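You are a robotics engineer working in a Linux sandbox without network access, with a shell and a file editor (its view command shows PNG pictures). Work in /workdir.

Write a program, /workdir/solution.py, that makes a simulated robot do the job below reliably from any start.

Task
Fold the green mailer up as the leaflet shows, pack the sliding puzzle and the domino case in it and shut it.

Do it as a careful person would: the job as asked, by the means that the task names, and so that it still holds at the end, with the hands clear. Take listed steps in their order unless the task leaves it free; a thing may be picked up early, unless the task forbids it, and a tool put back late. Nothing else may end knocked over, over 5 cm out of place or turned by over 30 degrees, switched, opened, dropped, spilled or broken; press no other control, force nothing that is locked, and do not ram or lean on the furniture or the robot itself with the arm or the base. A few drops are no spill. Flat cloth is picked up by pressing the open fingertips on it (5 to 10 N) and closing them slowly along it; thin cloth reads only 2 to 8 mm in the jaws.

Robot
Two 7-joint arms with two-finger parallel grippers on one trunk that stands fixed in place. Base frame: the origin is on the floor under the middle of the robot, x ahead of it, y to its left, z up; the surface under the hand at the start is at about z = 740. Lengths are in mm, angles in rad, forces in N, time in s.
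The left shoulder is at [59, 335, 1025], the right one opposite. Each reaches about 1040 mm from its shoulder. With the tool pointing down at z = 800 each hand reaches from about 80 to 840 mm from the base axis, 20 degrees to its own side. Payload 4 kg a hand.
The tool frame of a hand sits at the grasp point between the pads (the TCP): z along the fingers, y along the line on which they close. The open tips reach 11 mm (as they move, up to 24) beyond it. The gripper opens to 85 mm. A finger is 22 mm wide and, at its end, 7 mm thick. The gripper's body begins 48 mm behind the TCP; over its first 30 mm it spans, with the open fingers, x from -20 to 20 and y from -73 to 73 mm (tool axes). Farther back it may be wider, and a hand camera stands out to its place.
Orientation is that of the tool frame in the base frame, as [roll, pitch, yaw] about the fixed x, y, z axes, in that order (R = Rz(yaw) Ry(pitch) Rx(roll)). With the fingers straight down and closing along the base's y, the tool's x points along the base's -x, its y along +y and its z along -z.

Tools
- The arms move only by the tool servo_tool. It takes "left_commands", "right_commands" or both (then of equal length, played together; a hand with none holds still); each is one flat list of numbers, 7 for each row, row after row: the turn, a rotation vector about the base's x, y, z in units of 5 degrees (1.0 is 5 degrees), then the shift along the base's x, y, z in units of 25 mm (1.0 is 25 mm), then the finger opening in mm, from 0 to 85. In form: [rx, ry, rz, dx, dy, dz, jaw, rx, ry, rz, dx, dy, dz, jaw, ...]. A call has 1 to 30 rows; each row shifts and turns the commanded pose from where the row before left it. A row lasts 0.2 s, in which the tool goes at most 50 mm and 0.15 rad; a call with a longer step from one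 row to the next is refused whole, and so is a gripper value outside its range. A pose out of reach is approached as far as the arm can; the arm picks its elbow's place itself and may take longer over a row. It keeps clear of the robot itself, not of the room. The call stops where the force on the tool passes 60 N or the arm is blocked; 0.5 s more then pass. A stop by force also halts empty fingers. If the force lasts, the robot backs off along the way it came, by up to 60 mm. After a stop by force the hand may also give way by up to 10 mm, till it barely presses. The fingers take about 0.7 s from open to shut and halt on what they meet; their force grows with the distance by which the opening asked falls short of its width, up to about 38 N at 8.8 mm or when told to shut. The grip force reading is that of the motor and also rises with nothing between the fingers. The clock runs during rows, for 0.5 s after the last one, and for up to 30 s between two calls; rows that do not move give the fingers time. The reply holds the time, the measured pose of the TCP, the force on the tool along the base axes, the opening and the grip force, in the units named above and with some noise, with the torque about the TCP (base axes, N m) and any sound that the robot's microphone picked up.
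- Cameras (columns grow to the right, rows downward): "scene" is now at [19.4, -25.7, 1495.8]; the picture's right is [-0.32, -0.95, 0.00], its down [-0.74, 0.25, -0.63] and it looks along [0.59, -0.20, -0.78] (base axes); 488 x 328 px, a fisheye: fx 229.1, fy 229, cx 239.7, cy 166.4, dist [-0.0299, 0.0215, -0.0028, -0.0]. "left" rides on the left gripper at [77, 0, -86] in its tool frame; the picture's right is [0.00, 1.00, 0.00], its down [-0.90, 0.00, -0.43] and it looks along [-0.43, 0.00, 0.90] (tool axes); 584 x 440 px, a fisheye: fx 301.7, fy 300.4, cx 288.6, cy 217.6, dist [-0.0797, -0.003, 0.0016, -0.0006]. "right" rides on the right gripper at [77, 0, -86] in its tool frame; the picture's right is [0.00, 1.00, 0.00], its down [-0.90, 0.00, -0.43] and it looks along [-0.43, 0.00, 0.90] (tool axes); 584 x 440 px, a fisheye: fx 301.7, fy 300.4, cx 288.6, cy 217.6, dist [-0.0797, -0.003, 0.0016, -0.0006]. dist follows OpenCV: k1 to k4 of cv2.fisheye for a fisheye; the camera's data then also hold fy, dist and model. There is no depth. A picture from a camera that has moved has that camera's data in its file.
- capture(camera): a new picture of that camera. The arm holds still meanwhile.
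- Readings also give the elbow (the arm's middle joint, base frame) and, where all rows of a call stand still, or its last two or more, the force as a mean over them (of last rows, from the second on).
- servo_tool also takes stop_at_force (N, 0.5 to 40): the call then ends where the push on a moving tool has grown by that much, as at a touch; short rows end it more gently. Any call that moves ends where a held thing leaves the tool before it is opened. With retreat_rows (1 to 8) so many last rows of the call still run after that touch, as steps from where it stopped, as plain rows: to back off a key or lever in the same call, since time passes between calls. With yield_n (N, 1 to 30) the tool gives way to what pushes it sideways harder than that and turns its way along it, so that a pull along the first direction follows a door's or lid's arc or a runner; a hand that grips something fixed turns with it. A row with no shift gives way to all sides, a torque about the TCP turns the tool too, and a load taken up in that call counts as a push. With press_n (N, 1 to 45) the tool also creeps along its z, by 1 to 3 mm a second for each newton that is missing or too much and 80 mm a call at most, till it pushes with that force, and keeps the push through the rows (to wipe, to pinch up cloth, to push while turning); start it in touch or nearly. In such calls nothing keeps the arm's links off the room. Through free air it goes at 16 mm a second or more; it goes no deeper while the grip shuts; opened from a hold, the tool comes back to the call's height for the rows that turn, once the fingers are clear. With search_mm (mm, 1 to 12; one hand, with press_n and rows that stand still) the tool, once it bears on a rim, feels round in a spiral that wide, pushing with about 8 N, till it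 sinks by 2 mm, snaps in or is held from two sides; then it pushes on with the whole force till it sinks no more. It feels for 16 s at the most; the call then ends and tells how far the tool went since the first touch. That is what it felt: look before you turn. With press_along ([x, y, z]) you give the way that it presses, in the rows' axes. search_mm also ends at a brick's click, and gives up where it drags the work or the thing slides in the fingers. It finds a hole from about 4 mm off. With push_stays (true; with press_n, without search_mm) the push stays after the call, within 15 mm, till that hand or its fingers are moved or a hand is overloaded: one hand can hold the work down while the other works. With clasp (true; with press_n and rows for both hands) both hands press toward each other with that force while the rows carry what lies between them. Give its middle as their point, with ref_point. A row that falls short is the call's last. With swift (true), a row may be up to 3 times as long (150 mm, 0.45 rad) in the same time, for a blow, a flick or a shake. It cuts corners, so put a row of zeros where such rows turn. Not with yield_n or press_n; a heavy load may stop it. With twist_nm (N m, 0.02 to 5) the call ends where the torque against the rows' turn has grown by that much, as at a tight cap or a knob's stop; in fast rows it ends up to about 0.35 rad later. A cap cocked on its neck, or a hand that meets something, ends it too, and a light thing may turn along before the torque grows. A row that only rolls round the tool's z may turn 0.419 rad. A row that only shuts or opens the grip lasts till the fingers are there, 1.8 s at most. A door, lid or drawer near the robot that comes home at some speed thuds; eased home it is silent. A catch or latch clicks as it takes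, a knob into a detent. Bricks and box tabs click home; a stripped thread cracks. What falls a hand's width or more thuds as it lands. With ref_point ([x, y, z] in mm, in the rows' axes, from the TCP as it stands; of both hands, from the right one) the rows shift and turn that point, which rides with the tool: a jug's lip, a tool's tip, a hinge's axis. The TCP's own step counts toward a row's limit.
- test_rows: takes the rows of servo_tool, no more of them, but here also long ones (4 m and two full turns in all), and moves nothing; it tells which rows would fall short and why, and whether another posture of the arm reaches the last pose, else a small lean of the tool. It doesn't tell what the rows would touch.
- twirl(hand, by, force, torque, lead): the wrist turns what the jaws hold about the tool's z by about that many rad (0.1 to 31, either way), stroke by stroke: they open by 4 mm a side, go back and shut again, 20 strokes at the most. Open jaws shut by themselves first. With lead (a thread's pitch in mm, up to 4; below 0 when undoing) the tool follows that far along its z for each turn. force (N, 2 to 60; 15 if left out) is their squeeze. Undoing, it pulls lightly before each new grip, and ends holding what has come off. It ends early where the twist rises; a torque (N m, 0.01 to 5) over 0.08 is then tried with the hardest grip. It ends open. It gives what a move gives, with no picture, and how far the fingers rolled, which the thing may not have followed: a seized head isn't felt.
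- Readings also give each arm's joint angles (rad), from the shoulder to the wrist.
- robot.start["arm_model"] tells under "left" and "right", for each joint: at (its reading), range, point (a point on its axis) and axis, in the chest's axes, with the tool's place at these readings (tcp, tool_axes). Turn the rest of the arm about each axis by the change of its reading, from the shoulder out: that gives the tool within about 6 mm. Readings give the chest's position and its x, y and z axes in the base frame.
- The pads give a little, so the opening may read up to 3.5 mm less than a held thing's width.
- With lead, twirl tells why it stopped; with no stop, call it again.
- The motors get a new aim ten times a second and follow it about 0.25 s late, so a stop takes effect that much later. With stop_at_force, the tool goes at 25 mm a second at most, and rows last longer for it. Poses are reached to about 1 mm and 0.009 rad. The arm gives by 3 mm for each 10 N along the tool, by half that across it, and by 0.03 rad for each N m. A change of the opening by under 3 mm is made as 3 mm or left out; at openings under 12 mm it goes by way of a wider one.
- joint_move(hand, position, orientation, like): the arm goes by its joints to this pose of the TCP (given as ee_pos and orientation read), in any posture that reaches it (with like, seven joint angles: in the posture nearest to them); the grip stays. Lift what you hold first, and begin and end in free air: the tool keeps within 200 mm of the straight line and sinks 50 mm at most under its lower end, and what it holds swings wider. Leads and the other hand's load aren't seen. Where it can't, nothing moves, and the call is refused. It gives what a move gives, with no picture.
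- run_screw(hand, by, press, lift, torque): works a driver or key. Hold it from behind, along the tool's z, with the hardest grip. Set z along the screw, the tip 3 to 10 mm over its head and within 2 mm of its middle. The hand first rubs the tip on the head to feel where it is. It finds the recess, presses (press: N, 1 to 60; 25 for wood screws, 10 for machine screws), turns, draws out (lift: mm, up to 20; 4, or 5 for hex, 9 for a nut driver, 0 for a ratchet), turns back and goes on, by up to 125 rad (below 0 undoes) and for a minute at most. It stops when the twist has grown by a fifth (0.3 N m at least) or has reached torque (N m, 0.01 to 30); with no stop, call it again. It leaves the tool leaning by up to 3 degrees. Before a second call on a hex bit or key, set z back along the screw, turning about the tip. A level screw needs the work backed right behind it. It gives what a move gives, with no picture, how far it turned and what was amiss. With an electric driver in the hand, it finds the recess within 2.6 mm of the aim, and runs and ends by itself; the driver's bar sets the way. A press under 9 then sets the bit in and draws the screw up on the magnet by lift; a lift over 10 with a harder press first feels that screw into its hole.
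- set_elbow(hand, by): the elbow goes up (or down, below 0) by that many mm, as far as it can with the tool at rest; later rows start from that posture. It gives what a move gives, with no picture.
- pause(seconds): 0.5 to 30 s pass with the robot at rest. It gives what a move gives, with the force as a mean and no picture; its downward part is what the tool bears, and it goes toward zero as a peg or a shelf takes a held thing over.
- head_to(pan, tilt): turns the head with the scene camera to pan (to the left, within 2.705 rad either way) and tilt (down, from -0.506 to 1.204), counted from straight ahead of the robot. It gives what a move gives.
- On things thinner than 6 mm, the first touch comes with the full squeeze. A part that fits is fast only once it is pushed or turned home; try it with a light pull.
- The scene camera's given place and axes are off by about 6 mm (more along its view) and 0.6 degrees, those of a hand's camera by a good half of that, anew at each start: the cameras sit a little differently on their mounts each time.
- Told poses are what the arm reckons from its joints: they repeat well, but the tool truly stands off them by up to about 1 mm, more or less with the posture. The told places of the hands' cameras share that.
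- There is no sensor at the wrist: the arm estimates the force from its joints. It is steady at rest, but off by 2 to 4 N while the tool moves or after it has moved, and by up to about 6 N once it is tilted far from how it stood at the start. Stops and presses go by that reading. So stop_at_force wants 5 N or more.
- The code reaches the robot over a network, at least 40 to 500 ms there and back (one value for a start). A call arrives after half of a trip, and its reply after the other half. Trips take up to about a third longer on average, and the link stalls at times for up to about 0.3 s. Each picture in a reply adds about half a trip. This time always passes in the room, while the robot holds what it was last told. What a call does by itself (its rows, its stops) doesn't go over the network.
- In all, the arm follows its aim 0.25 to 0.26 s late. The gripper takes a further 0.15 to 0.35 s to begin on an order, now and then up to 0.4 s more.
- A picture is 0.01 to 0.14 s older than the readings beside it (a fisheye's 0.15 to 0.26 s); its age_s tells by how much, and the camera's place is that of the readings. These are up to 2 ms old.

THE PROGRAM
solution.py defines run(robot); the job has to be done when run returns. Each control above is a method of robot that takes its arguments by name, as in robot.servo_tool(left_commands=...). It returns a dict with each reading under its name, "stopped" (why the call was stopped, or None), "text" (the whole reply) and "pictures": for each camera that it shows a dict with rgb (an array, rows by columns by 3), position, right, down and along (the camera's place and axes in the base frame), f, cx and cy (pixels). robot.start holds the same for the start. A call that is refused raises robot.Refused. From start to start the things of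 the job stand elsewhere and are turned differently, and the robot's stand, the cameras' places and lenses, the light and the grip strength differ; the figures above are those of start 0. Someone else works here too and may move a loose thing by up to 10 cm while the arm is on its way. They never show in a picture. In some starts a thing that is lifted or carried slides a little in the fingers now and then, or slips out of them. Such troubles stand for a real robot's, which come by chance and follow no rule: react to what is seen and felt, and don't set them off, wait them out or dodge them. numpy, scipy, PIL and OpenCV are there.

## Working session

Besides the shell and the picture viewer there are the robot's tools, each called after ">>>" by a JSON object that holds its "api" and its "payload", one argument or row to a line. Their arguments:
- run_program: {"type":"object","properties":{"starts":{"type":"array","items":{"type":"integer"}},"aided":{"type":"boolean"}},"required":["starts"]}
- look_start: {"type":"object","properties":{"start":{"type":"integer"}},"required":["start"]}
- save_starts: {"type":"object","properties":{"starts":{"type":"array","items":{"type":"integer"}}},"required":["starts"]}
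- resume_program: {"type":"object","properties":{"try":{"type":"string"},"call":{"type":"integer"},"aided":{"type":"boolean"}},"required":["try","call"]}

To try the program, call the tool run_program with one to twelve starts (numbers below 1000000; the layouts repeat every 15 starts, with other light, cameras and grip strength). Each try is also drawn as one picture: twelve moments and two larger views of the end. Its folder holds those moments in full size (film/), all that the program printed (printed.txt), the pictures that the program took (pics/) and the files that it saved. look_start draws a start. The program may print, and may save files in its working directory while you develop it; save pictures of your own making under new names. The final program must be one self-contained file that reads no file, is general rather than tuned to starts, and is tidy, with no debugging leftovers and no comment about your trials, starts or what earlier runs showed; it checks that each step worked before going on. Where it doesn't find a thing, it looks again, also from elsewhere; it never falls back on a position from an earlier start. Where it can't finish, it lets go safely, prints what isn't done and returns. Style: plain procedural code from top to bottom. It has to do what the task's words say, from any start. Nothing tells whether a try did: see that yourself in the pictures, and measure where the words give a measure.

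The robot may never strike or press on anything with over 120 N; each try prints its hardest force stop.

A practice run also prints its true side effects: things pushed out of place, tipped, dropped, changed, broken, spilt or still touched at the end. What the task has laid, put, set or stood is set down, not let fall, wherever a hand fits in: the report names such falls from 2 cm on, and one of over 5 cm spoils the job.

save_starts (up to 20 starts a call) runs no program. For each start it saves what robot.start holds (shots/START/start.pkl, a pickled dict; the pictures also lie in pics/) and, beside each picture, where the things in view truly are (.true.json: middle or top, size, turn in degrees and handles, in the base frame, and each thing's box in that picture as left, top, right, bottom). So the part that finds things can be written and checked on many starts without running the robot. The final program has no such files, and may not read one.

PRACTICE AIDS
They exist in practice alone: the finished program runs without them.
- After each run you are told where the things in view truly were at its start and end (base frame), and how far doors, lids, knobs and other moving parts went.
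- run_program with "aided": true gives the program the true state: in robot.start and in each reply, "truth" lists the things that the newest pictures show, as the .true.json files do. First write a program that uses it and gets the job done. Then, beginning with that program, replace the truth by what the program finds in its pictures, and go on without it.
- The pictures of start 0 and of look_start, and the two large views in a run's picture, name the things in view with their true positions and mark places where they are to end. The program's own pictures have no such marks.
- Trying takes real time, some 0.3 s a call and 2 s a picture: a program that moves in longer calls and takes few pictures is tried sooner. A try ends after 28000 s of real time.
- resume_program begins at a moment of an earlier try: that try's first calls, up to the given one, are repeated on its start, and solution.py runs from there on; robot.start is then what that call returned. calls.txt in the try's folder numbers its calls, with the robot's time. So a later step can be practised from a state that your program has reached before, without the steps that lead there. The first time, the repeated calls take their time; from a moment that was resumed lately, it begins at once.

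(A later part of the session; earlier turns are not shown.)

```bash
cd /workdir && python3 terse.py 052
```

```text
##### runs/052_start20

[0  and the items 0s]
[22 he back crease 38s]  24:view_from 560,70,-116  35:view_from 556,238,-119  42:view_from 477,182,-72  48:view_from 471,171,-66  58:view_from 487,201,-66  76:start_bac 487,200,-66
[76  the back wall 158s]  98:view_from 485,200,-66
[98 the front wall 220s]  117:view_from 489,201,-65 <<True [0.1, -1.4, 0.1] fw=101/86>>
[117  the left ears 280s]  123:hold 490,201,-65 <<True [0.8, -0.7, -0.2] fw=101/86>>  129:carry 436,199,-90  145:fold_ears 435,199,-90
[145 the right ears 349s]  153:hold 436,200,-90  172:fold_ears 437,200,-91
[172  the back wall 422s]
[179 ight side wall 438s]
    [192]   ! roll_wall stopped in row 4 (right hand): the held thing left the tool; the commanded pose is now the measured one  CLICK  CLICK  205:fold_side 440,197,-90
[215 left side wall 511s]  223:hold 439,199,-90  237:carry 540,148,-90
    [242]   ! roll_wall stopped in row 7 (left hand): the held thing left the tool; the commanded pose is now the measured one
    [244]   ! roll_wall stopped in row 9 (left hand): the held thing left the tool; the commanded pose is now the measured one  CLICK  CLICK  256:fold_side 545,146,-91
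[265 sliding puzzle 646s]  268:carry 495,198,-91  282:carry_in 496,197,-91  284:ITEM sliding 0.89 [-3.8, 0.2, -1.0] z792.0 t0  292:in_box 496,198,-92  298:in_box 497,197,-92
[300 he domino case 705s]  311:carry_in 495,198,-91  321:in_box 497,198,-92
[323  the left wing 739s]  329:hold 496,197,-91  335:carry 575,159,-91  348:fold_wing 576,161,-90
[348 the right wing 830s]  354:hold 576,160,-90  370:fold_wing 576,160,-90
[370 shut the lid 894s]  373:steady_ma 577,158,-90  388:close_mai 578,161,-90  399:shut_lid 576,154,-90 <<True [6.0, 1.1, -0.4] lid=99/91>>  400:close_mai 577,161,-90 <<True [-1.0, 2.2, -0.3] lid=104/91>>
[403 lear the hands 964s]
    [406]   ! clear_views left hand out of reach, approached as far as the arm can: row 4 (row 4: joint 6 at its end (1 is at the should
    [406] TROUBLE the left hand was stopped: out of reach ['attempt:1309', 'clear_views:1429', 'move:239']
    [406] left [0.15, 1.283, -0.093, 0.18, 0.021, 2.046, 1.386] [650.2 216.6 881.5 270.   21.3   0.1  85. ]
    [406] right [-0.567, 1.639, -1.29, 1.567, 0.009, 0.532, 1.768] [571.   14.8 854.   89.6  -0.6 -78.   60. ]
    [408]   ! let_go left hand out of reach, approached as far as the arm can: row 1 (row 1: joint 6 at its end (1 is at the should  418:view_from 574,158,-90 <<True [2.5, -0.6, -0.0] lid=104/91>>
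    [421]   ! clear_views left hand out of reach, approached as far as the arm can: row 4 (row 4: joint 6 at its end (1 is at the should
    [421] TROUBLE the left hand was stopped: out of reach ['attempt:1309', 'clear_views:1429', 'move:239']
    [421] left [0.12, 1.293, -0.531, 0.204, 0.419, 2.037, 1.321] [647.  212.3 879.9 270.   21.6  -0.   85. ]
    [421] right [-0.007, 0.75, -0.773, 1.103, 0.499, 1.461, 2.463] [ 585.9 -139.   980.   179.7    0.     0.    71.7]
    [423]   ! let_go left hand out of reach, approached as far as the arm can: row 1 (row 1: joint 6 at its end (1 is at the should  433:view_from 575,158,-90 <<True [1.5, -0.4, -0.1] lid=104/91>>
    [436]   ! clear_views left hand out of reach, approached as far as the arm can: row 4 (row 4: joint 6 at its end (1 is at the should
    [436] TROUBLE the left hand was stopped: out of reach ['attempt:1309', 'clear_views:1429', 'move:239']
    [436] left [0.117, 1.293, -0.562, 0.204, 0.449, 2.033, 1.318] [649.1 213.2 880.7 270.   21.2   0.1  85. ]
    [436] right [-0.01, 0.752, -0.766, 1.115, 0.497, 1.456, 2.475] [ 584.2 -142.5  980.   180.     0.     0.    84.5]
    [438]   ! let_go left hand out of reach, approached as far as the arm can: row 1 (row 1: joint 6 at its end (1 is at the should
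    [442] GAVE UP
    [443] end [574.6 158.5] -90.1 fw=87/89 bw=91/91 lid=104/91 tuck=90/88 lfe=92 lbe=93 low=88/90 lwt=90/94 liw=90/86 lw=97 rfe=92 rbe=92 row=90/90 rwt=91/92 riw=90/88 rw=96/94
##### runs/052_start21

[0  and the items 0s]
[22 he back crease 40s]  24:view_from 616,193,-84  34:view_from 572,221,-85  40:view_from 550,190,-67  50:view_from 533,201,-67  68:start_bac 532,202,-68
[68  the back wall 133s]  91:view_from 531,200,-67
[91 the front wall 198s]  110:view_from 538,202,-65 <<True [0.2, -1.0, -0.4] fw=99/85>>
[110  the left ears 257s]  116:hold 539,204,-66 <<True [-1.3, 0.2, -0.7] fw=99/85>>  122:carry 487,197,-89  138:fold_ears 485,196,-90
[138 the right ears 330s]  146:hold 486,199,-90  165:fold_ears 486,199,-90
[165  the back wall 398s]
[172 ight side wall 413s]
    [187]   ! roll_wall stopped in row 4 (right hand): the held thing left the tool; the commanded pose is now the measured one
    [190]   ! bear_down stopped in row 2 (right hand): the held thing left the tool; the commanded pose is now the measured one  CLICK  CLICK  202:fold_side 492,201,-88
[212 left side wall 497s]  220:hold 492,201,-88  234:carry 539,147,-90
    [241]   ! roll_wall stopped in row 9 (left hand): the held thing left the tool; the commanded pose is now the measured one  CLICK  CLICK  253:fold_side 543,146,-90
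[262 sliding puzzle 632s]  265:carry 545,196,-90  279:carry_in 545,196,-90
    [282]   ! carry_in stopped in row 6 (right hand): the held thing left the tool; the commanded pose is now the measured one  284:in_box 546,199,-90
    [285] item sliding puzzle -0.00 None ([550.0, 13.0, 749.0], 0, True)  292:ITEM sliding 0.88 [4.1, 0.6, -0.5] z749.0 t0  298:carry_in 545,196,-90  301:ITEM sliding 0.83 [-6.1, 0.3, 0.0] z792.0 t0  309:in_box 546,199,-90  315:in_box 546,197,-90  321:in_box 546,199,-90
[323 he domino case 737s]  334:carry_in 545,196,-90  344:in_box 546,198,-90
[346  the left wing 774s]  352:hold 544,200,-91  358:carry 574,157,-90  371:fold_wing 576,159,-90
[371 the right wing 864s]  377:hold 575,158,-90  393:fold_wing 576,158,-90
[393 shut the lid 932s]  396:steady_ma 576,158,-90  411:close_mai 576,160,-90  422:shut_lid 575,156,-89  423:close_mai 575,161,-89
[426 lear the hands 998s]
    [429]   ! clear_views left hand out of reach, approached as far as the arm can: row 4 (row 4: joint 6 at its end (1 is at the should
    [429] TROUBLE the left hand was stopped: out of reach ['attempt:1309', 'clear_views:1429', 'move:239']
    [429] left [0.147, 1.269, -0.061, 0.223, -0.019, 2.032, 1.374] [644.8 217.3 879.1 271.   22.2   0.6  85. ]
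    [429] right [-0.56, 1.635, -1.288, 1.548, -0.003, 0.56, 1.777] [572.4  16.2 854.8  90.3   0.3 -78.   60. ]
    [431]   ! let_go left hand out of reach, approached as far as the arm can: row 1 (row 1: joint 6 at its end (1 is at the should  441:view_from 581,156,-89 <<True [2.0, 7.4, -0.4] bw=99/91>>
    [444]   ! clear_views left hand out of reach, approached as far as the arm can: row 3 (row 3: joint 6 at its end (1 is at the should
    [444] TROUBLE the left hand was stopped: out of reach ['attempt:1309', 'clear_views:1429', 'move:239']
    [444] left [0.127, 1.316, -0.717, 0.143, 0.609, 2.049, 1.307] [657.7 210.3 883.4 270.8  19.6   0.3  85. ]
    [444] right [-0.021, 0.778, -0.834, 1.08, 0.548, 1.491, 2.457] [ 588.9 -138.7  980.   180.7    0.     0.    72. ]
    [446]   ! let_go left hand out of reach, approached as far as the arm can: row 1 (row 1: joint 6 at its end (1 is at the should  456:view_from 581,157,-89 <<True [1.1, 6.9, -0.3] >>
    [459]   ! clear_views left hand out of reach, approached as far as the arm can: row 3 (row 3: joint 6 at its end (1 is at the should
    [459] TROUBLE the left hand was stopped: out of reach ['attempt:1309', 'clear_views:1429', 'move:239']
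    [459] left [0.124, 1.316, -0.695, 0.143, 0.583, 2.054, 1.311] [656.2 212.  883.3 270.9  20.    0.5  85. ]
    [459] right [-0.024, 0.784, -0.82, 1.08, 0.548, 1.478, 2.471] [ 594.7 -143.8  980.   180.6    0.     0.    84. ]
    [461]   ! let_go left hand out of reach, approached as far as the arm can: row 1 (row 1: joint 6 at its end (1 is at the should
    [465] GAVE UP
    [466] end [580.9 157. ] -89.3 fw=86/89 bw=98/91 lid=87/91 tuck=90/88 lfe=92 lbe=94 low=89/90 lwt=91/94 liw=90/86 lw=95 rfe=92 rbe=92 row=88/90 rwt=91/93 riw=90/86 rw=96/95
##### runs/052_start22

[0  and the items 0s]
[22 he back crease 41s]  24:view_from 541,113,-112  35:view_from 543,238,-115  42:view_from 472,194,-74  48:view_from 463,180,-66  58:view_from 482,200,-66  76:start_bac 481,199,-66
[76  the back wall 159s]  98:view_from 480,199,-66
[98 the front wall 223s]  117:view_from 486,202,-65
[117  the left ears 284s]  123:hold 485,201,-65  129:carry 435,199,-90  145:fold_ears 433,200,-90
[145 the right ears 352s]  153:hold 435,199,-90  172:fold_ears 433,200,-90
[172  the back wall 425s]
[179 ight side wall 444s]
    [190]   ! roll_wall stopped in row 7 (right hand): the held thing left the tool; the commanded pose is now the measured one
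    [191]   ! roll_wall stopped in row 9 (right hand): the held thing left the tool; the commanded pose is now the measured one  CLICK  CLICK  205:fold_side 433,199,-90
[215 left side wall 519s]  223:hold 434,200,-90  237:carry 538,150,-90
    [244]   ! roll_wall stopped in row 5 (left hand): the held thing left the tool; the commanded pose is now the measured one  CLICK  CLICK  257:fold_side 542,149,-91
[266 sliding puzzle 659s]  269:carry 491,199,-91  283:carry_in 491,199,-91  293:in_box 492,197,-91  299:in_box 492,197,-91
[301 he domino case 722s]  312:carry_in 491,199,-91  322:in_box 492,197,-91
[324  the left wing 759s]  330:hold 492,198,-91  336:carry 574,160,-90  349:fold_wing 574,161,-90
[349 the right wing 851s]  355:hold 575,159,-90  371:fold_wing 573,159,-90
[371 shut the lid 919s]  374:steady_ma 574,158,-91  389:close_mai 575,160,-91  400:shut_lid 575,155,-91 <<True [5.1, 1.1, -0.9] lid=100/91>>  401:close_mai 575,161,-91
[404 lear the hands 990s]
    [407]   ! clear_views left hand out of reach, approached as far as the arm can: row 4 (row 4: joint 6 at its end (1 is at the should
    [407] TROUBLE the left hand was stopped: out of reach ['attempt:1309', 'clear_views:1429', 'move:239']
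    [407] left [0.152, 1.283, -0.079, 0.188, 0.003, 2.051, 1.389] [646.  215.1 879.5 269.7  22.1   0.1  85. ]
    [407] right [-0.572, 1.641, -1.29, 1.576, 0.005, 0.527, 1.773] [569.3  14.8 853.1  89.4  -0.8 -78.   60. ]
    [409]   ! let_go left hand out of reach, approached as far as the arm can: row 1 (row 1: joint 6 at its end (1 is at the should  419:view_from 574,160,-91
    [422]   ! clear_views left hand out of reach, approached as far as the arm can: row 4 (row 4: joint 6 at its end (1 is at the should
    [422] TROUBLE the left hand was stopped: out of reach ['attempt:1309', 'clear_views:1429', 'move:239']
    [422] left [0.122, 1.297, -0.49, 0.187, 0.386, 2.049, 1.344] [647.6 215.8 880.5 269.5  21.7   0.1  85. ]
    [422] right [-0.005, 0.738, -0.763, 1.122, 0.489, 1.45, 2.459] [ 581.9 -139.4  980.   179.4    0.     0.    71.5]
    [424]   ! let_go left hand out of reach, approached as far as the arm can: row 1 (row 1: joint 6 at its end (1 is at the should  434:view_from 574,161,-90
    [437]   ! clear_views left hand out of reach, approached as far as the arm can: row 4 (row 4: joint 6 at its end (1 is at the should
    [437] TROUBLE the left hand was stopped: out of reach ['attempt:1309', 'clear_views:1429', 'move:239']
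    [437] left [0.12, 1.299, -0.543, 0.187, 0.44, 2.051, 1.335] [647.6 215.8 880.6 269.6  21.6  -0.3  85. ]
    [437] right [-0.005, 0.737, -0.756, 1.136, 0.485, 1.436, 2.459] [ 580.9 -139.8  980.   179.4    0.     0.    83.6]
    [439]   ! let_go left hand out of reach, approached as far as the arm can: row 1 (row 1: joint 6 at its end (1 is at the should
    [443] GAVE UP
    [444] end [574.1 161.4] -90.5 fw=88/89 bw=92/91 lid=86/91 tuck=89/89 lfe=92 lbe=91 low=89/90 lwt=90/94 liw=90/85 lw=94 rfe=92 rbe=92 row=89/90 rwt=91/93 riw=90/86 rw=96/94
##### runs/052_start23

[0  and the items 0s]
[22 he back crease 41s]  24:view_from 595,27,-83  35:view_from 567,212,-88  41:view_from 541,178,-67  51:view_from 532,200,-68  69:start_bac 530,199,-68
[69  the back wall 145s]  91:view_from 530,199,-68
[91 the front wall 209s]  110:view_from 535,201,-66 <<True [-0.6, -1.2, 0.1] fw=101/86>>
[110  the left ears 270s]  116:hold 536,201,-66 <<True [-0.2, -0.3, 0.3] fw=101/86>>  122:carry 485,200,-90 <<True [0.9, 1.2, 0.5]  tilt>>  138:fold_ears 484,200,-90
[138 the right ears 345s]  146:hold 484,201,-90  165:fold_ears 483,201,-89
[165  the back wall 420s]
[172 ight side wall 437s]
    [185]   ! roll_wall stopped in row 9 (right hand): the held thing left the tool; the commanded pose is now the measured one
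    [186]   ! bear_down stopped in row 2 (right hand): the held thing left the tool; the commanded pose is now the measured one  CLICK  CLICK  199:fold_side 484,199,-89
[209 left side wall 516s]  217:hold 483,201,-89  231:carry 539,149,-90  CLICK  CLICK
    [240]   ! bear_down stopped in row 2 (left hand): the held thing left the tool; the commanded pose is now the measured one  251:fold_side 545,146,-91
[260 sliding puzzle 656s]  263:carry 546,196,-91  277:carry_in 546,196,-91  287:in_box 548,195,-91  293:in_box 548,195,-91
[295 he domino case 724s]  300:ITEM domino 0.91 [-0.1, -4.4, 0.0] z754.0 t0  306:carry_in 546,196,-91  316:in_box 548,195,-91
[318  the left wing 766s]  324:hold 547,196,-91  330:carry 574,160,-90  343:fold_wing 575,162,-90
[343 the right wing 860s]  349:hold 574,160,-90  365:fold_wing 575,156,-90 <<True [4.5, 1.7, 0.4] >>
[365 shut the lid 930s]  368:steady_ma 575,156,-90 <<True [4.8, 1.6, 0.5] >>
    [376] TROUBLE the right hand met nothing to press on ['attempt:1309', 'close_mailer:1268', 'steady_mailer:1211', 'press_on:275']
    [376] left [-0.665, 0.735, -0.895, 1.173, 0.55, 1.473, 1.424] [582.7 456.6 980.  270.4   0.    0.   40. ]
    [376] right [-0.436, 1.73, -1.262, 1.475, -0.012, 0.49, 1.852] [570.7  71.7 802.6  90.5   0.6 -78.   60. ]  388:view_from 572,163,-90  391:steady_ma 576,161,-92 <<True [1.9, 2.6, -1.9] >>  407:close_mai 576,162,-90  418:shut_lid 569,161,-87 <<True [5.2, 0.8, 0.1] lid=73/91 tuck=101/89>>  419:close_mai 570,165,-87 <<True [1.3, 2.4, 0.2] tuck=101/89>>
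[422 lear the hands 1051s]
    [425]   ! clear_views left hand out of reach, approached as far as the arm can: row 4 (row 4: joint 6 at its end (1 is at the should
    [425] TROUBLE the left hand was stopped: out of reach ['attempt:1309', 'clear_views:1429', 'move:239']
    [425] left [0.094, 1.286, -0.403, 0.232, 0.272, 2.053, 1.297] [637.  225.5 877.6 273.4  24.3   1.7  85. ]
    [425] right [-0.579, 1.649, -1.3, 1.614, 0.031, 0.469, 1.747] [566.9  18.7 854.2  88.1  -2.6 -78.   60. ]
    [427]   ! let_go left hand out of reach, approached as far as the arm can: row 1 (row 1: joint 6 at its end (1 is at the should  437:view_from 568,165,-86 <<True [1.0, -0.0, 0.6] tuck=101/89>>
    [440]   ! clear_views left hand out of reach, approached as far as the arm can: row 4 (row 4: joint 6 at its end (1 is at the should
    [440] TROUBLE the left hand was stopped: out of reach ['attempt:1309', 'clear_views:1429', 'move:239']
< truncated lines 144-160 >
...117:hold 536,203,-67  123:carry 483,198,-90  139:fold_ears 481,198,-91
[139 the right ears 319s]  147:hold 486,198,-91  166:fold_ears 487,199,-92
[166  the back wall 386s]
[173 ight side wall 404s]  CLICK  CLICK  199:fold_side 485,197,-92 <<True [1.3, -0.0, -0.6] rwt=90/82>>
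[209 left side wall 472s]  217:hold 481,199,-92 <<True [-1.3, -4.1, -0.7] >>  231:carry 537,148,-91  CLICK  CLICK
    [238]   ! roll_wall stopped in row 9 (left hand): the held thing left the tool; the commanded pose is now the measured one  249:fold_side 536,147,-90 <<True [1.4, -4.2, -0.5] >>
[258 sliding puzzle 600s]  261:carry 536,196,-91
    [273]   ! pick stopped in row 1 (right hand): the held thing left the tool; the commanded pose is now the measured one  275:carry_in 536,197,-91  285:in_box 538,198,-91  291:in_box 537,198,-91
[293 he domino case 657s]  304:carry_in 536,197,-91  314:in_box 538,198,-91
[316  the left wing 693s]  322:hold 537,197,-91  328:carry 572,159,-91  341:fold_wing 578,160,-90
[341 the right wing 781s]  347:hold 577,158,-91  363:fold_wing 577,157,-92
[363 shut the lid 847s]  366:steady_ma 576,157,-92  382:close_mai 577,160,-91  393:shut_lid 579,153,-92 <<True [6.1, 2.5, -1.1] lid=100/91>>  394:close_mai 578,160,-92
[397 lear the hands 911s]
    [400]   ! clear_views left hand out of reach, approached as far as the arm can: row 3 (row 3: joint 6 at its end (1 is at the should
    [400] TROUBLE the left hand was stopped: out of reach ['attempt:1309', 'clear_views:1429', 'move:239']
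    [400] left [0.126, 1.288, -0.576, 0.197, 0.478, 2.018, 1.346] [656.2 211.1 882.6 268.4  19.5  -0.4  85. ]
    [400] right [-0.581, 1.644, -1.295, 1.597, 0.017, 0.496, 1.761] [568.8  13.9 853.8  88.4  -2.1 -78.   60. ]
    [402]   ! let_go left hand out of reach, approached as far as the arm can: row 1 (row 1: joint 6 at its end (1 is at the should  412:view_from 577,158,-92
    [415]   ! clear_views left hand out of reach, approached as far as the arm can: row 3 (row 3: joint 6 at its end (1 is at the should
    [415] TROUBLE the left hand was stopped: out of reach ['attempt:1309', 'clear_views:1429', 'move:239']
    [415] left [0.134, 1.311, -0.658, 0.152, 0.562, 2.051, 1.351] [654.6 208.9 882.6 268.1  20.   -0.5  85. ]
    [415] right [0.007, 0.728, -0.73, 1.124, 0.464, 1.445, 2.456] [ 580.3 -139.6  980.   178.5    0.     0.    71.6]
    [417]   ! let_go left hand out of reach, approached as far as the arm can: row 1 (row 1: joint 6 at its end (1 is at the should  427:view_from 578,157,-92
    [430]   ! clear_views left hand out of reach, approached as far as the arm can: row 3 (row 3: joint 6 at its end (1 is at the should
    [430] TROUBLE the left hand was stopped: out of reach ['attempt:1309', 'clear_views:1429', 'move:239']
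    [430] left [0.145, 1.295, -0.469, 0.166, 0.386, 2.032, 1.363] [656.3 206.7 883.  268.   19.5  -0.7  85. ]
    [430] right [0.0, 0.719, -0.724, 1.154, 0.457, 1.424, 2.445] [ 576.5 -141.8  980.   178.     0.     0.    83.6]
    [432]   ! let_go left hand out of reach, approached as far as the arm can: row 1 (row 1: joint 6 at its end (1 is at the should
    [436] GAVE UP
    [437] end [578.  157.3] -92.1 fw=88/89 bw=92/91 lid=85/91 tuck=90/88 lfe=92 lbe=91 low=88/90 lwt=90/94 liw=90/86 lw=94 rfe=92 rbe=92 row=90/90 rwt=91/86 riw=90/93 rw=96/94
##### runs/052_start26

[0  and the items 0s]
[22 he back crease 40s]  24:view_from 519,85,-101  35:view_from 521,228,-105  42:view_from 467,178,-69  51:view_from 485,200,-69  57:view_from 480,192,-64  66:view_from 485,201,-65  83:start_bac 483,201,-65
[83  the back wall 169s]  106:view_from 483,199,-64
[106 the front wall 235s]  125:view_from 487,203,-63
[125  the left ears 295s]  131:hold 487,206,-63  137:carry 439,198,-90  153:fold_ears 437,197,-90
[153 the right ears 369s]  161:hold 437,198,-90  180:fold_ears 436,198,-90
[180  the back wall 444s]
[187 ight side wall 461s]
    [199]   ! roll_wall stopped in row 9 (right hand): the held thing left the tool; the commanded pose is now the measured one
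    [200]   ! roll_wall stopped in row 1 (right hand): the held thing left the tool; the commanded pose is now the measured one  CLICK  CLICK  214:fold_side 438,197,-89
[224 left side wall 537s]  232:hold 438,199,-89  246:carry 541,148,-90 <<True [0.2, 1.0, 0.4]  tilt>>
    [253]   ! roll_wall stopped in row 9 (left hand): the held thing left the tool; the commanded pose is now the measured one  CLICK  CLICK
    [256]   ! bear_down stopped in row 2 (left hand): the held thing left the tool; the commanded pose is now the measured one  264:fold_side 541,148,-90
[273 sliding puzzle 672s]  276:carry 492,199,-90
    [288]   ! pick stopped in row 1 (right hand): the held thing left the tool; the commanded pose is now the measured one  290:carry_in 494,198,-90  300:in_box 493,198,-90  306:in_box 493,198,-90
[308 he domino case 737s]  319:carry_in 494,198,-90  329:in_box 494,198,-90
[331  the left wing 775s]  337:hold 493,199,-90  343:carry 576,159,-90  356:fold_wing 577,161,-90
[356 the right wing 868s]  362:hold 576,159,-90  378:fold_wing 577,158,-90
[378 shut the lid 937s]  381:steady_ma 577,158,-90  396:close_mai 578,160,-90  407:shut_lid 575,155,-89 <<True [5.2, 1.5, 0.3] lid=72/91 tuck=101/88>>  408:close_mai 576,161,-88 <<True [-0.6, 2.6, 0.5] tuck=101/88>>
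[411 lear the hands 1005s]
    [414]   ! clear_views left hand out of reach, approached as far as the arm can: row 4 (row 4: joint 6 at its end (1 is at the should
    [414] TROUBLE the left hand was stopped: out of reach ['attempt:1309', 'clear_views:1429', 'move:239']
    [414] left [0.14, 1.272, -0.091, 0.215, 0.003, 2.037, 1.361] [645.4 218.6 879.7 271.6  22.3   0.8  85. ]
    [414] right [-0.557, 1.627, -1.274, 1.534, -0.023, 0.574, 1.792] [574.3  13.7 852.9  90.3   0.5 -78.   60. ]
    [416]   ! let_go left hand out of reach, approached as far as the arm can: row 1 (row 1: joint 6 at its end (1 is at the should  426:view_from 574,158,-88 <<True [2.0, 1.1, 0.8] tuck=101/88>>
    [429]   ! clear_views left hand out of reach, approached as far as the arm can: row 4 (row 4: joint 6 at its end (1 is at the should
    [429] TROUBLE the left hand was stopped: out of reach ['attempt:1309', 'clear_views:1429', 'move:239']
    [429] left [0.112, 1.3, -0.571, 0.194, 0.449, 2.051, 1.295] [645.8 215.1 880.7 271.7  22.1   0.7  85. ]
    [429] right [-0.007, 0.78, -0.805, 1.063, 0.532, 1.491, 2.492] [ 593.6 -139.   980.   181.5    0.     0.    72. ]
    [431]   ! let_go left hand out of reach, approached as far as the arm can: row 1 (row 1: joint 6 at its end (1 is at the should  441:view_from 574,158,-88 <<True [1.7, 0.5, 0.9] tuck=101/88>>
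    [444]   ! clear_views left hand out of reach, approached as far as the arm can: row 4 (row 4: joint 6 at its end (1 is at the should
    [444] TROUBLE the left hand was stopped: out of reach ['attempt:1309', 'clear_views:1429', 'move:239']
    [444] left [0.098, 1.304, -0.731, 0.213, 0.592, 2.047, 1.262] [644.5 214.4 880.  272.   22.2   0.7  85. ]
    [444] right [-0.012, 0.78, -0.796, 1.075, 0.529, 1.478, 2.505] [ 593.7 -141.5  980.   181.8    0.     0.    84. ]
    [446]   ! let_go left hand out of reach, approached as far as the arm can: row 1 (row 1: joint 6 at its end (1 is at the should
    [450] GAVE UP
    [451] end [573.5 158.4] -88.1 fw=88/89 bw=92/91 lid=87/91 tuck=101/88 lfe=92 lbe=92 low=88/90 lwt=90/93 liw=90/86 lw=95 rfe=92 rbe=92 row=90/90 rwt=91/93 riw=90/86 rw=96/94
##### runs/052_start29

[0  and the items 0s]
[22 he back crease 41s]  24:view_from 593,217,-112  31:view_from 519,168,-72  41:view_from 521,220,-73  47:view_from 512,206,-66  57:view_from 536,208,-65  76:start_bac 534,208,-65
[76  the back wall 151s]  98:view_from 534,209,-65
[98 the front wall 216s]  117:view_from 541,212,-63 <<True [0.4, -0.5, -0.3] fw=101/86>>
[117  the left ears 278s]  123:hold 542,214,-63 <<True [-0.9, 1.5, -0.2] fw=101/86>>  129:carry 488,209,-90  145:fold_ears 487,208,-90
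[145 the right ears 353s]  153:hold 486,210,-90  172:fold_ears 487,211,-90
[172  the back wall 422s]
[179 ight side wall 440s]
    [192]   ! roll_wall stopped in row 8 (right hand): the held thing left the tool; the commanded pose is now the measured one  CLICK  CLICK  206:fold_side 489,211,-89
[217 left side wall 516s]  225:hold 491,212,-89  239:carry 539,146,-90
    [246]   ! roll_wall stopped in row 9 (left hand): the held thing left the tool; the commanded pose is now the measured one  CLICK  CLICK  259:fold_side 543,145,-90
[268 sliding puzzle 652s]  271:carry 546,195,-90  286:carry_in 546,195,-90  289:ITEM sliding 0.72 [-6.4, 1.0, 1.0] z789.0 t4  297:in_box 547,197,-90  303:in_box 547,196,-90
[305 he domino case 729s]  316:carry_in 546,195,-90  326:in_box 547,197,-90
[328  the left wing 769s]  334:hold 547,198,-90  340:carry 576,157,-90  353:fold_wing 576,159,-90
[353 the right wing 856s]  359:hold 576,157,-90  375:fold_wing 576,158,-90
[375 shut the lid 923s]  378:steady_ma 578,157,-90  394:close_mai 578,159,-90  405:shut_lid 576,153,-90 <<True [5.6, 1.1, 0.0] >>  406:close_mai 578,159,-90
[409 lear the hands 992s]
    [412]   ! clear_views left hand out of reach, approached as far as the arm can: row 3 (row 3: joint 6 at its end (1 is at the should
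    [412] TROUBLE the left hand was stopped: out of reach ['attempt:1309', 'clear_views:1429', 'move:239']
    [412] left [0.234, 1.265, 0.73, 0.23, 2.414, -2.051, -1.662] [653.8 213.2 883.4 270.   20.1   0.1  85. ]
    [412] right [-0.56, 1.627, -1.279, 1.539, -0.016, 0.565, 1.785] [574.6  13.8 853.3  90.3   0.3 -78.   60. ]
    [414]   ! let_go left hand out of reach, approached as far as the arm can: row 1 (row 1: joint 6 at its end (1 is at the should  424:view_from 585,155,-90 <<True [4.4, 9.7, 0.1] bw=100/91>>
    [427]   ! clear_views left hand out of reach, approached as far as the arm can: row 3 (row 3: joint 6 at its end (1 is at the should
    [427] TROUBLE the left hand was stopped: out of reach ['attempt:1309', 'clear_views:1429', 'move:239']
    [427] left [0.145, 1.29, -0.377, 0.155, 0.29, 2.021, 1.344] [661.8 207.7 884.6 270.1  18.5   0.1  85. ]
    [427] right [-0.023, 0.773, -0.822, 1.087, 0.539, 1.482, 2.457] [ 589.1 -140.6  980.   180.3    0.     0.    72. ]
    [429]   ! let_go left hand out of reach, approached as far as the arm can: row 1 (row 1: joint 6 at its end (1 is at the should  439:view_from 583,155,-90 <<True [3.9, 8.3, 0.2] bw=99/91>>
    [442]   ! clear_views left hand out of reach, approached as far as the arm can: row 3 (row 3: joint 6 at its end (1 is at the should
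    [442] TROUBLE the left hand was stopped: out of reach ['attempt:1309', 'clear_views:1429', 'move:239']
    [442] left [0.134, 1.311, -0.667, 0.134, 0.565, 2.04, 1.321] [661.6 208.3 884.8 270.2  18.7   0.3  85. ]
    [442] right [-0.024, 0.782, -0.808, 1.077, 0.538, 1.477, 2.473] [ 595.5 -145.4  980.   180.1    0.     0.    84. ]
    [444]   ! let_go left hand out of reach, approached as far as the arm can: row 1 (row 1: joint 6 at its end (1 is at the should
    [448] GAVE UP
    [449] end [583.3 155.2] -89.8 fw=85/89 bw=99/91 lid=88/90 tuck=88/89 lfe=92 lbe=93 low=87/90 lwt=91/94 liw=90/86 lw=95 rfe=92 rbe=92 row=91/90 rwt=92/93 riw=90/86 rw=97/95
##### runs/052_start42

[0  and the items 0s]
[22 he back crease 48s]  24:view_from 545,235,-80  30:view_from 527,212,-66  40:view_from 482,218,-68  58:start_bac 481,218,-68
[58  the back wall 135s]  81:view_from 481,218,-67
[81 the front wall 207s]  100:view_from 487,220,-66 <<True [0.1, -0.2, 0.3] fw=102/87>>
[100  the left ears 271s]  106:hold 486,222,-66 <<True [-2.1, 0.4, 0.1] fw=102/87>>  112:carry 437,218,-89  128:fold_ears 436,217,-90
[128 the right ears 347s]  136:hold 436,218,-90  155:fold_ears 436,221,-90
[155  the back wall 426s]
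[162 ight side wall 446s]
    [174]   ! roll_wall stopped in row 9 (right hand): the held thing left the tool; the commanded pose is now the measured one
    [175]   ! roll_wall stopped in row 9 (right hand): the held thing left the tool; the commanded pose is now the measured one  CLICK  CLICK  188:fold_side 437,220,-90
[198 left side wall 532s]  206:hold 436,220,-90  220:carry 541,148,-89
    [227]   ! roll_wall stopped in row 9 (left hand): the held thing left the tool; the commanded pose is now the measured one  CLICK  CLICK  239:fold_side 545,148,-90 <<True [0.5, 0.7, 0.5]  tilt>>
[248 sliding puzzle 681s]  251:carry 495,197,-90 <<True [1.2, 1.8, 0.8]  tilt>>  265:carry_in 494,198,-90  275:in_box 495,200,-90  281:in_box 495,199,-90
[283 he domino case 757s]  295:carry_in 494,198,-90  306:in_box 495,199,-90
[308  the left wing 813s]  314:hold 494,199,-90  320:carry 577,157,-90  333:fold_wing 578,159,-90
[333 the right wing 912s]  339:hold 576,157,-90  355:fold_wing 579,158,-90
[355 shut the lid 985s]  358:steady_ma 579,159,-90  373:close_mai 579,161,-90  384:shut_lid 576,157,-89  385:close_mai 578,161,-89
[388 lear the hands 1062s]
    [391]   ! clear_views left hand out of reach, approached as far as the arm can: row 3 (row 3: joint 6 at its end (1 is at the should
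    [391] TROUBLE the left hand was stopped: out of reach ['attempt:1309', 'clear_views:1429', 'move:239']
    [391] left [0.115, 1.292, -0.569, 0.188, 0.459, 2.035, 1.312] [653.3 215.5 883.8 270.9  20.4   0.3  85. ]
    [391] right [-0.56, 1.637, -1.292, 1.545, 0.005, 0.553, 1.77] [574.6  16.2 854.9  89.7  -0.3 -78.   60. ]
    [393]   ! let_go left hand out of reach, approached as far as the arm can: row 1 (row 1: joint 6 at its end (1 is at the should  403:view_from 575,159,-89
    [406]   ! clear_views left hand out of reach, approached as far as the arm can: row 4 (row 4: joint 6 at its end (1 is at the should
    [406] TROUBLE the left hand was stopped: out of reach ['attempt:1309', 'clear_views:1429', 'move:239']
    [406] left [0.112, 1.3, -0.586, 0.192, 0.466, 2.047, 1.306] [647.5 215.3 880.9 271.   21.7   0.6  85. ]
    [406] right [-0.014, 0.778, -0.819, 1.072, 0.539, 1.489, 2.47] [ 591.5 -138.5  980.   180.7    0.     0.    71.3]
    [408]   ! let_go left hand out of reach, approached as far as the arm can: row 1 (row 1: joint 6 at its end (1 is at the should  418:view_from 575,159,-89
    [421]   ! clear_views left hand out of reach, approached as far as the arm can: row 4 (row 4: joint 6 at its end (1 is at the should
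    [421] TROUBLE the left hand was stopped: out of reach ['attempt:1309', 'clear_views:1429', 'move:239']
    [421] left [0.115, 1.299, -0.581, 0.197, 0.464, 2.042, 1.309] [647.8 214.1 879.8 270.7  21.6   0.3  85. ]
    [421] right [-0.021, 0.773, -0.81, 1.093, 0.532, 1.471, 2.473] [ 590.  -141.2  980.   180.9    0.     0.    83.3]
    [423]   ! let_go left hand out of reach, approached as far as the arm can: row 1 (row 1: joint 6 at its end (1 is at the should
    [427] GAVE UP
    [428] end [574.9 158.6] -89.2 fw=88/89 bw=92/91 lid=87/91 tuck=90/88 lfe=92 lbe=93 low=89/90 lwt=90/94 liw=90/86 lw=95 rfe=92 rbe=92 row=89/90 rwt=91/93 riw=90/87 rw=96/95
```

```bash
cd /workdir && cat src/10_model.py src/20_move.py
```

```text
"""Fold the green mailer, pack the sliding puzzle and the domino case in it, and shut it.

Box frame: u points to the mailer's right, v to its back (the lid side), z up from the table; lengths are in
mm and angles in degrees. A hand's pose is [fingertip x, y, z, spin, lean x, lean y, jaw] in the base frame.
"""
import re
from contextlib import suppress
from types import SimpleNamespace

import cv2
import numpy as np
from scipy.spatial.transform import Rotation

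TABLE = 740.0
HANDS = ("left", "right")
SIDE = {"left": -1, "right": 1}
OTHER = {"left": "right", "right": "left"}
CARD = 2.6                      # thickness of the card
ITEMS = {"sliding puzzle": (56, 56), "domino case": (42, 84)}      # width and length
ITEM_HEIGHT = 18
DOWN = np.diag([-1.0, 1.0, -1.0])

S = SimpleNamespace()           # what the program knows about the robot and the work


class Trouble(Exception):
    """A step could not be done."""


def sin(a):
    return np.sin(np.radians(a))


def cos(a):
    return np.cos(np.radians(a))


def about_z(a):
    return np.array([[cos(a), -sin(a), 0], [sin(a), cos(a), 0], [0, 0, 1]])


def wrap(a, period=360):
    return (a + period / 2) % period - period / 2


def between(keys, a):
    """Interpolate the rows of a table by their first column."""
    keys = np.array(keys, float)
    return [np.interp(a, keys[:, 0], column) for column in keys.T[1:]]


# ---------------------------------------------------------------- the mailer's cut

def mirrored(outline):
    return [(-u, v) for u, v in outline][::-1]


def cut_pattern():
    """Each panel's parent, a point on its crease, the crease's direction and its outline in the flat blank."""
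    halves = {
        "base": (None, 0, 1, [(88.2, -54.6), (88.2, 54.6)]),
        "front wall": ("base", -54.6, -1, [(3, -106.5), (8, -110.5), (10, -116.5), (85, -116.5), (85, -54.6)]),
        "back wall": ("base", 54.6, 1, [(85, 54.6), (85, 118.3)]),
        "lid": ("back wall", 118.3, 1, [(77, 118.3), (77, 223)]),
        "tuck": ("lid", 223, 1, [(71.5, 223), (71.5, 261), (66, 274), (53, 280)])}
    flaps = {
        "front ear": ("front wall", [(85, -114.5), (112, -113), (135, -99), (135, -60), (132, -57), (85, -57)]),
        "back ear": ("back wall", [(85, 57), (132, 57), (135, 60), (135, 99), (112, 113), (85, 115)]),
        "outer wall": ("base", [(88.2, -55.3), (151.4, -55.3), (151.4, 55.3), (88.2, 55.3)]),
        "wall top": ("{} outer wall", [(151.4, -52), (158, -52), (158, 52), (151.4, 52)]),
        "inner wall": ("{} wall top", [(158, -52), (220, -48), (220, 48), (158, 52)]),
        "wing": ("lid", [(77, 120), (92, 123), (107, 133), (120, 148), (131, 165), (131, 198), (77, 216)])}
    panels = {name: (parent, (0, v, 0), (way, 0, 0), half + mirrored(half))
              for name, (parent, v, way, half) in halves.items()}
    for side, s in SIDE.items():
        for name, (parent, outline) in flaps.items():
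            panels[f"{side} {name}"] = (parent.format(side), (s * outline[0][0], 0, 0), (0, -s, 0),
                                        outline if s > 0 else mirrored(outline))
    return panels


PANELS = cut_pattern()
CREASES = list(PANELS)[1:]


def folded(angles):
    """For each panel, the turn and shift that take its flat coordinates into the box frame."""
    places = {"base": (np.eye(3), np.array([0, 0, CARD / 2]))}
    for name in CREASES:
        parent, point, axis, _ = PANELS[name]
        turn, shift = places[parent]
        fold = cv2.Rodrigues(np.radians(angles.get(name, 0)) * np.array(axis, float))[0]
        places[name] = (turn @ fold, shift + turn @ (point - fold @ point))
    return places


def on_panel(name, angles, u, v, out=0.0):
    """Box-frame point at a panel's flat coordinates, so far out from the middle of the card."""
    turn, shift = folded(angles)[name]
    return turn @ [u, v, -out] + shift


def to_base(points):
    return np.asarray(points, float) @ about_z(S.yaw).T + S.origin


def to_box(points):
    return (np.asarray(points, float) - S.origin) @ about_z(S.yaw)


# ---------------------------------------------------------------- moving the hands

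def tip_length(jaw):
    """How far the fingertips stand out beyond the TCP at this opening."""
    return np.sqrt(57.5 ** 2 - (37 - (85.4 - jaw) / 2) ** 2) - 33.2


def axes(pose):
    return Rotation.from_rotvec([-pose[5], pose[4], 0], degrees=True).as_matrix() @ about_z(pose[3] - 180) @ DOWN


def tcp(pose):
    return pose[:3] - axes(pose)[:, 2] * tip_length(pose[6])


def pose_of(point, frame, jaw, spin):
    """The pose with the TCP at point and these tool axes; of the equal spins, the one nearest to spin."""
    up = -frame[:, 2]
    lean = up[:2] / max(np.hypot(*up[:2]), 1e-9) * np.degrees(np.arccos(np.clip(up[2], -1, 1)))
    x = Rotation.from_rotvec([lean[1], -lean[0], 0], degrees=True).apply(frame[:, 0])
    spin += wrap(np.degrees(np.arctan2(x[1], x[0])) - spin)
    return np.r_[point + frame[:, 2] * tip_length(jaw), spin, lean, jaw]


def opening(hand):
    return float(np.clip(S.reply[f"{hand}_opening"], 0, 85))


def force(hand):
    return np.array(S.reply[f"{hand}_ft_force"])


def measured(hand, jaw=None):
    frame = Rotation.from_euler("xyz", S.reply[f"{hand}_orientation"]).as_matrix()
    return pose_of(np.array(S.reply[f"{hand}_ee_pos"]), frame, opening(hand) if jaw is None else jaw, S.aim[hand][3])


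def at(u, v, z, camera, toward=0, lean=0, jaw=0):
    """A pose in the box frame: the side its camera is on, and the side toward which the hand leans how far.

    Sides are 0 for right, 90 for back, 180 for left and 270 for front.
    """
    return np.r_[to_base([u, v, z]), camera + S.yaw, lean * cos(toward + S.yaw), lean * sin(toward + S.yaw), jaw]


def touch(name, angles, u, v, camera, toward, lean):
    """The pose in which the shut fingertips rest on the outer face of a panel, at its flat coordinates."""
    pose = at(*on_panel(name, angles, u, v, CARD / 2), camera, toward, lean)
    outward, frame = -about_z(S.yaw) @ folded(angles)[name][0][:, 2], axes(pose)
    for half_width, axis in ((11, frame[:, 0]), (5, frame[:, 1])):
        pose[:3] += half_width * np.clip(outward @ axis / 0.3, -1, 1) * axis
    return pose


def shifted(pose, shift):
    return pose + np.r_[shift, 0, 0, 0, 0]


def above(pose, height):
    return shifted(pose, [0, 0, height])


def behind(pose, distance):
    return shifted(pose, -axes(pose)[:, 2] * distance)


def with_jaw(pose, jaw):
    return np.r_[pose[:6], jaw]


def overreach(hand, pose):
    """The level shift that brings a pose's wrist within easy reach of the shoulder."""
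    arm = pose[:3] - 333 * axes(pose)[:, 2] - [59, -335 * SIDE[hand], 1025]
    return np.r_[arm[:2] * min(0, np.sqrt(715 ** 2 - arm[2] ** 2) / np.hypot(*arm[:2]) - 1), 0]


def within_reach(hand, pose):
    return shifted(pose, overreach(hand, pose))


def call(control, **arguments):
    reply = getattr(S.robot, control)(**arguments)
    if "left_ee_pos" in reply:
        S.reply = reply
    return reply


def rows_along(path):
    rows = []
    for a, b in zip(path, path[1:]):
        turn = Rotation.from_matrix(axes(b) @ axes(a).T).as_rotvec(degrees=True)
        rows += [*turn / 5, *(tcp(b) - tcp(a)) / 25, b[6]]
    return [float(number) for number in rows]


def steps_through(start, poses, step):
    path = [start]
    for end in poses:
        start = path[-1]
        turn = np.radians(abs(end[3] - start[3]) + np.linalg.norm(end[4:6] - start[4:6]))
        length = np.linalg.norm(end[:3] - start[:3]) + 24 * turn + abs(tip_length(end[6]) - tip_length(start[6]))
        path += list(np.linspace(start, end, int(np.ceil(max(1, length / step, turn / 0.14))) + 1)[1:])
    return path


def move(hand, poses, step=45, carrying=False, **options):
    """Take a hand through the poses, step mm a row at most. Tells whether it got to the last one.

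    It ends early where a carried thing slips out or a stop that was asked for sets in.
    """
    ahead = list(np.atleast_2d(poses))
    while ahead:
        path = steps_through(S.aim[hand], ahead, step)
        path, ahead = path[:31], path[31:]
        S.aim[hand] = path[-1]
        reply = call("servo_tool", **{f"{hand}_commands": rows_along(path)}, **options)
        stop = reply["stopped"] or ("out of reach" if "as far as the arm can" in reply["text"] else "")
        if not stop:
            continue
        row = re.search(r"row (\d+)", stop)
        row = min(max(int(row.group(1)), 1), len(path) - 1) if row else len(path) - 1
        S.aim[hand] = path[row]
        S.aim[hand] = measured(hand, path[row][6])
        if "left the tool" in stop and not carrying:
            ahead = path[row + 1:] + ahead
        elif "left the tool" in stop or (options and reply["stopped"]):
            return False
        else:
            raise Trouble(f"the {hand} hand was stopped: {stop}")
    return True


def set_jaw(hand, jaw):
    """Open or shut the fingers with their tips staying where they are."""
    move(hand, [with_jaw(S.aim[hand], jaw)] * 4)


def wait(seconds):
    call("pause", seconds=seconds)


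def sweep(hand, pose_at, start, end, step=20):
    """Follow a flap from one angle to another."""
    move(hand, [pose_at(a) for a in np.linspace(start, end, int(abs(end - start) / 12) + 2)[1:]], step)


def bear_down(hand, push, unloaded, sink=99):
    """Press straight down until the force has grown by push over the unloaded reading, or the hand sinks that far."""
    height = measured(hand)[2]
    for _ in range(14):
        error = force(hand) - unloaded - [0, 0, push]
        if error[2] > -2.5 or height - measured(hand)[2] > sink:
            return
        move(hand, shifted(S.aim[hand], np.clip(error / [1.7, 1.7, 1.6], -5, 5)), 3)


def press_on(hand, pose, push):
    """Come down on a surface that the fingers touch in this pose, and keep pressing on it."""
    move(hand, above(pose, 20))
    move(hand, above(pose, 5), 6)
    unloaded = force(hand)
    move(hand, above(pose, -4), 4)
    bear_down(hand, push, unloaded, sink=6)
    if force(hand)[2] - unloaded[2] < push / 2:
        raise Trouble(f"the {hand} hand met nothing to press on")


def hold_flat(hand, pose, push):
    """Hold down a panel that lies on the table, with the fingertips at this pose's place."""
    frame = axes(pose)
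    press_on(hand, above(pose, CARD + 11 * abs(frame[2, 0]) + (5 + pose[6] / 2) * abs(frame[2, 1])), push)


def lift_off(hand, height):
    """Take the load off a pressing hand without dragging it, then raise it."""
    move(hand, above(np.r_[measured(hand)[:3], S.aim[hand][3:]], 6), 5)
    move(hand, above(S.aim[hand], height))


def swing(hand, pose, joints=None):
    """Go to a pose in free air by the joints, into the given posture or the usual one. Tells whether it could."""
    joints = joints or [-0.2, 0.55, -0.85, 1.45, 0.4, 1.3, float(2.5 + SIDE[hand] * np.radians(pose[3] - 180))]
    try:
        call("joint_move", hand=hand, position=tcp(pose).tolist(), like=joints,
             orientation=Rotation.from_matrix(axes(pose)).as_euler("xyz").tolist())
    except S.robot.Refused:
        return False
    S.aim[hand] = pose
    return True


def settle_arm(hand):
    """Bring an arm, with its hand upright, back to the usual posture: leaning work can leave the wrist flipped."""
    s, pose = SIDE[hand], above(S.aim[hand], max(0, TABLE + 240 - S.aim[hand][2]))
    spins = sorted((180 - s * turn for turn in (0, 90, 180, 270)), key=lambda spin: abs(spin - pose[3]))
    for shift in ([0, 0, 0], [90, -60 * s, 60], [-60, -120 * s, 60]):
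        if any(swing(hand, np.r_[pose[:3] + shift, spin, 0, 0, pose[6]]) for spin in spins):
            return


def park(hand, camera=270, toward=0, lean=0, joints=None):
    """Raise a hand and stand it ready beside the mailer, with the arm in the given posture or the usual one."""
    pose = S.aim[hand]
    goal = within_reach(hand, at(SIDE[hand] * 300, 10, 240, camera, toward, lean, pose[6]))
    aside = within_reach(hand, np.r_[goal[:3], pose[3], pose[4:6] / 2, pose[6]])
    move(hand, [above(pose, max(0, TABLE + 150 - pose[2])), aside])
    if not swing(hand, goal, joints):
        settle_arm(hand)
        move(hand, goal)
        swing(hand, goal, joints)


# How a hand is parked for leaning work: its camera's side, the side and angle of its lean, and the posture from
# which the arm gets through that work clear of its joint limits and of the trunk.
FROM_FRONT = (270, 290, 20, [-0.2, 1.1, -1.6, 1.2, 1.3, 1.5, 2.5])
FROM_SIDE = {"left": (270, 180, 10, [-0.1, 0.6, 0.5, 1.3, -0.4, 1.4, -2.6]),
             "right": (270, 0, 30, [-0.6, 1.0, -1.6, 1.7, 0.7, 1.1, 2.1])}
BEHIND_LID = (320, 170, 30, [-1.6, 0.9, -1.6, 1.6, 0.4, 1.4, 1.8])
AT_FLAP_END = (388, 208, 40, [-1.4, 0.7, -0.9, 1.5, -0.2, 1.2, 1.8])
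```

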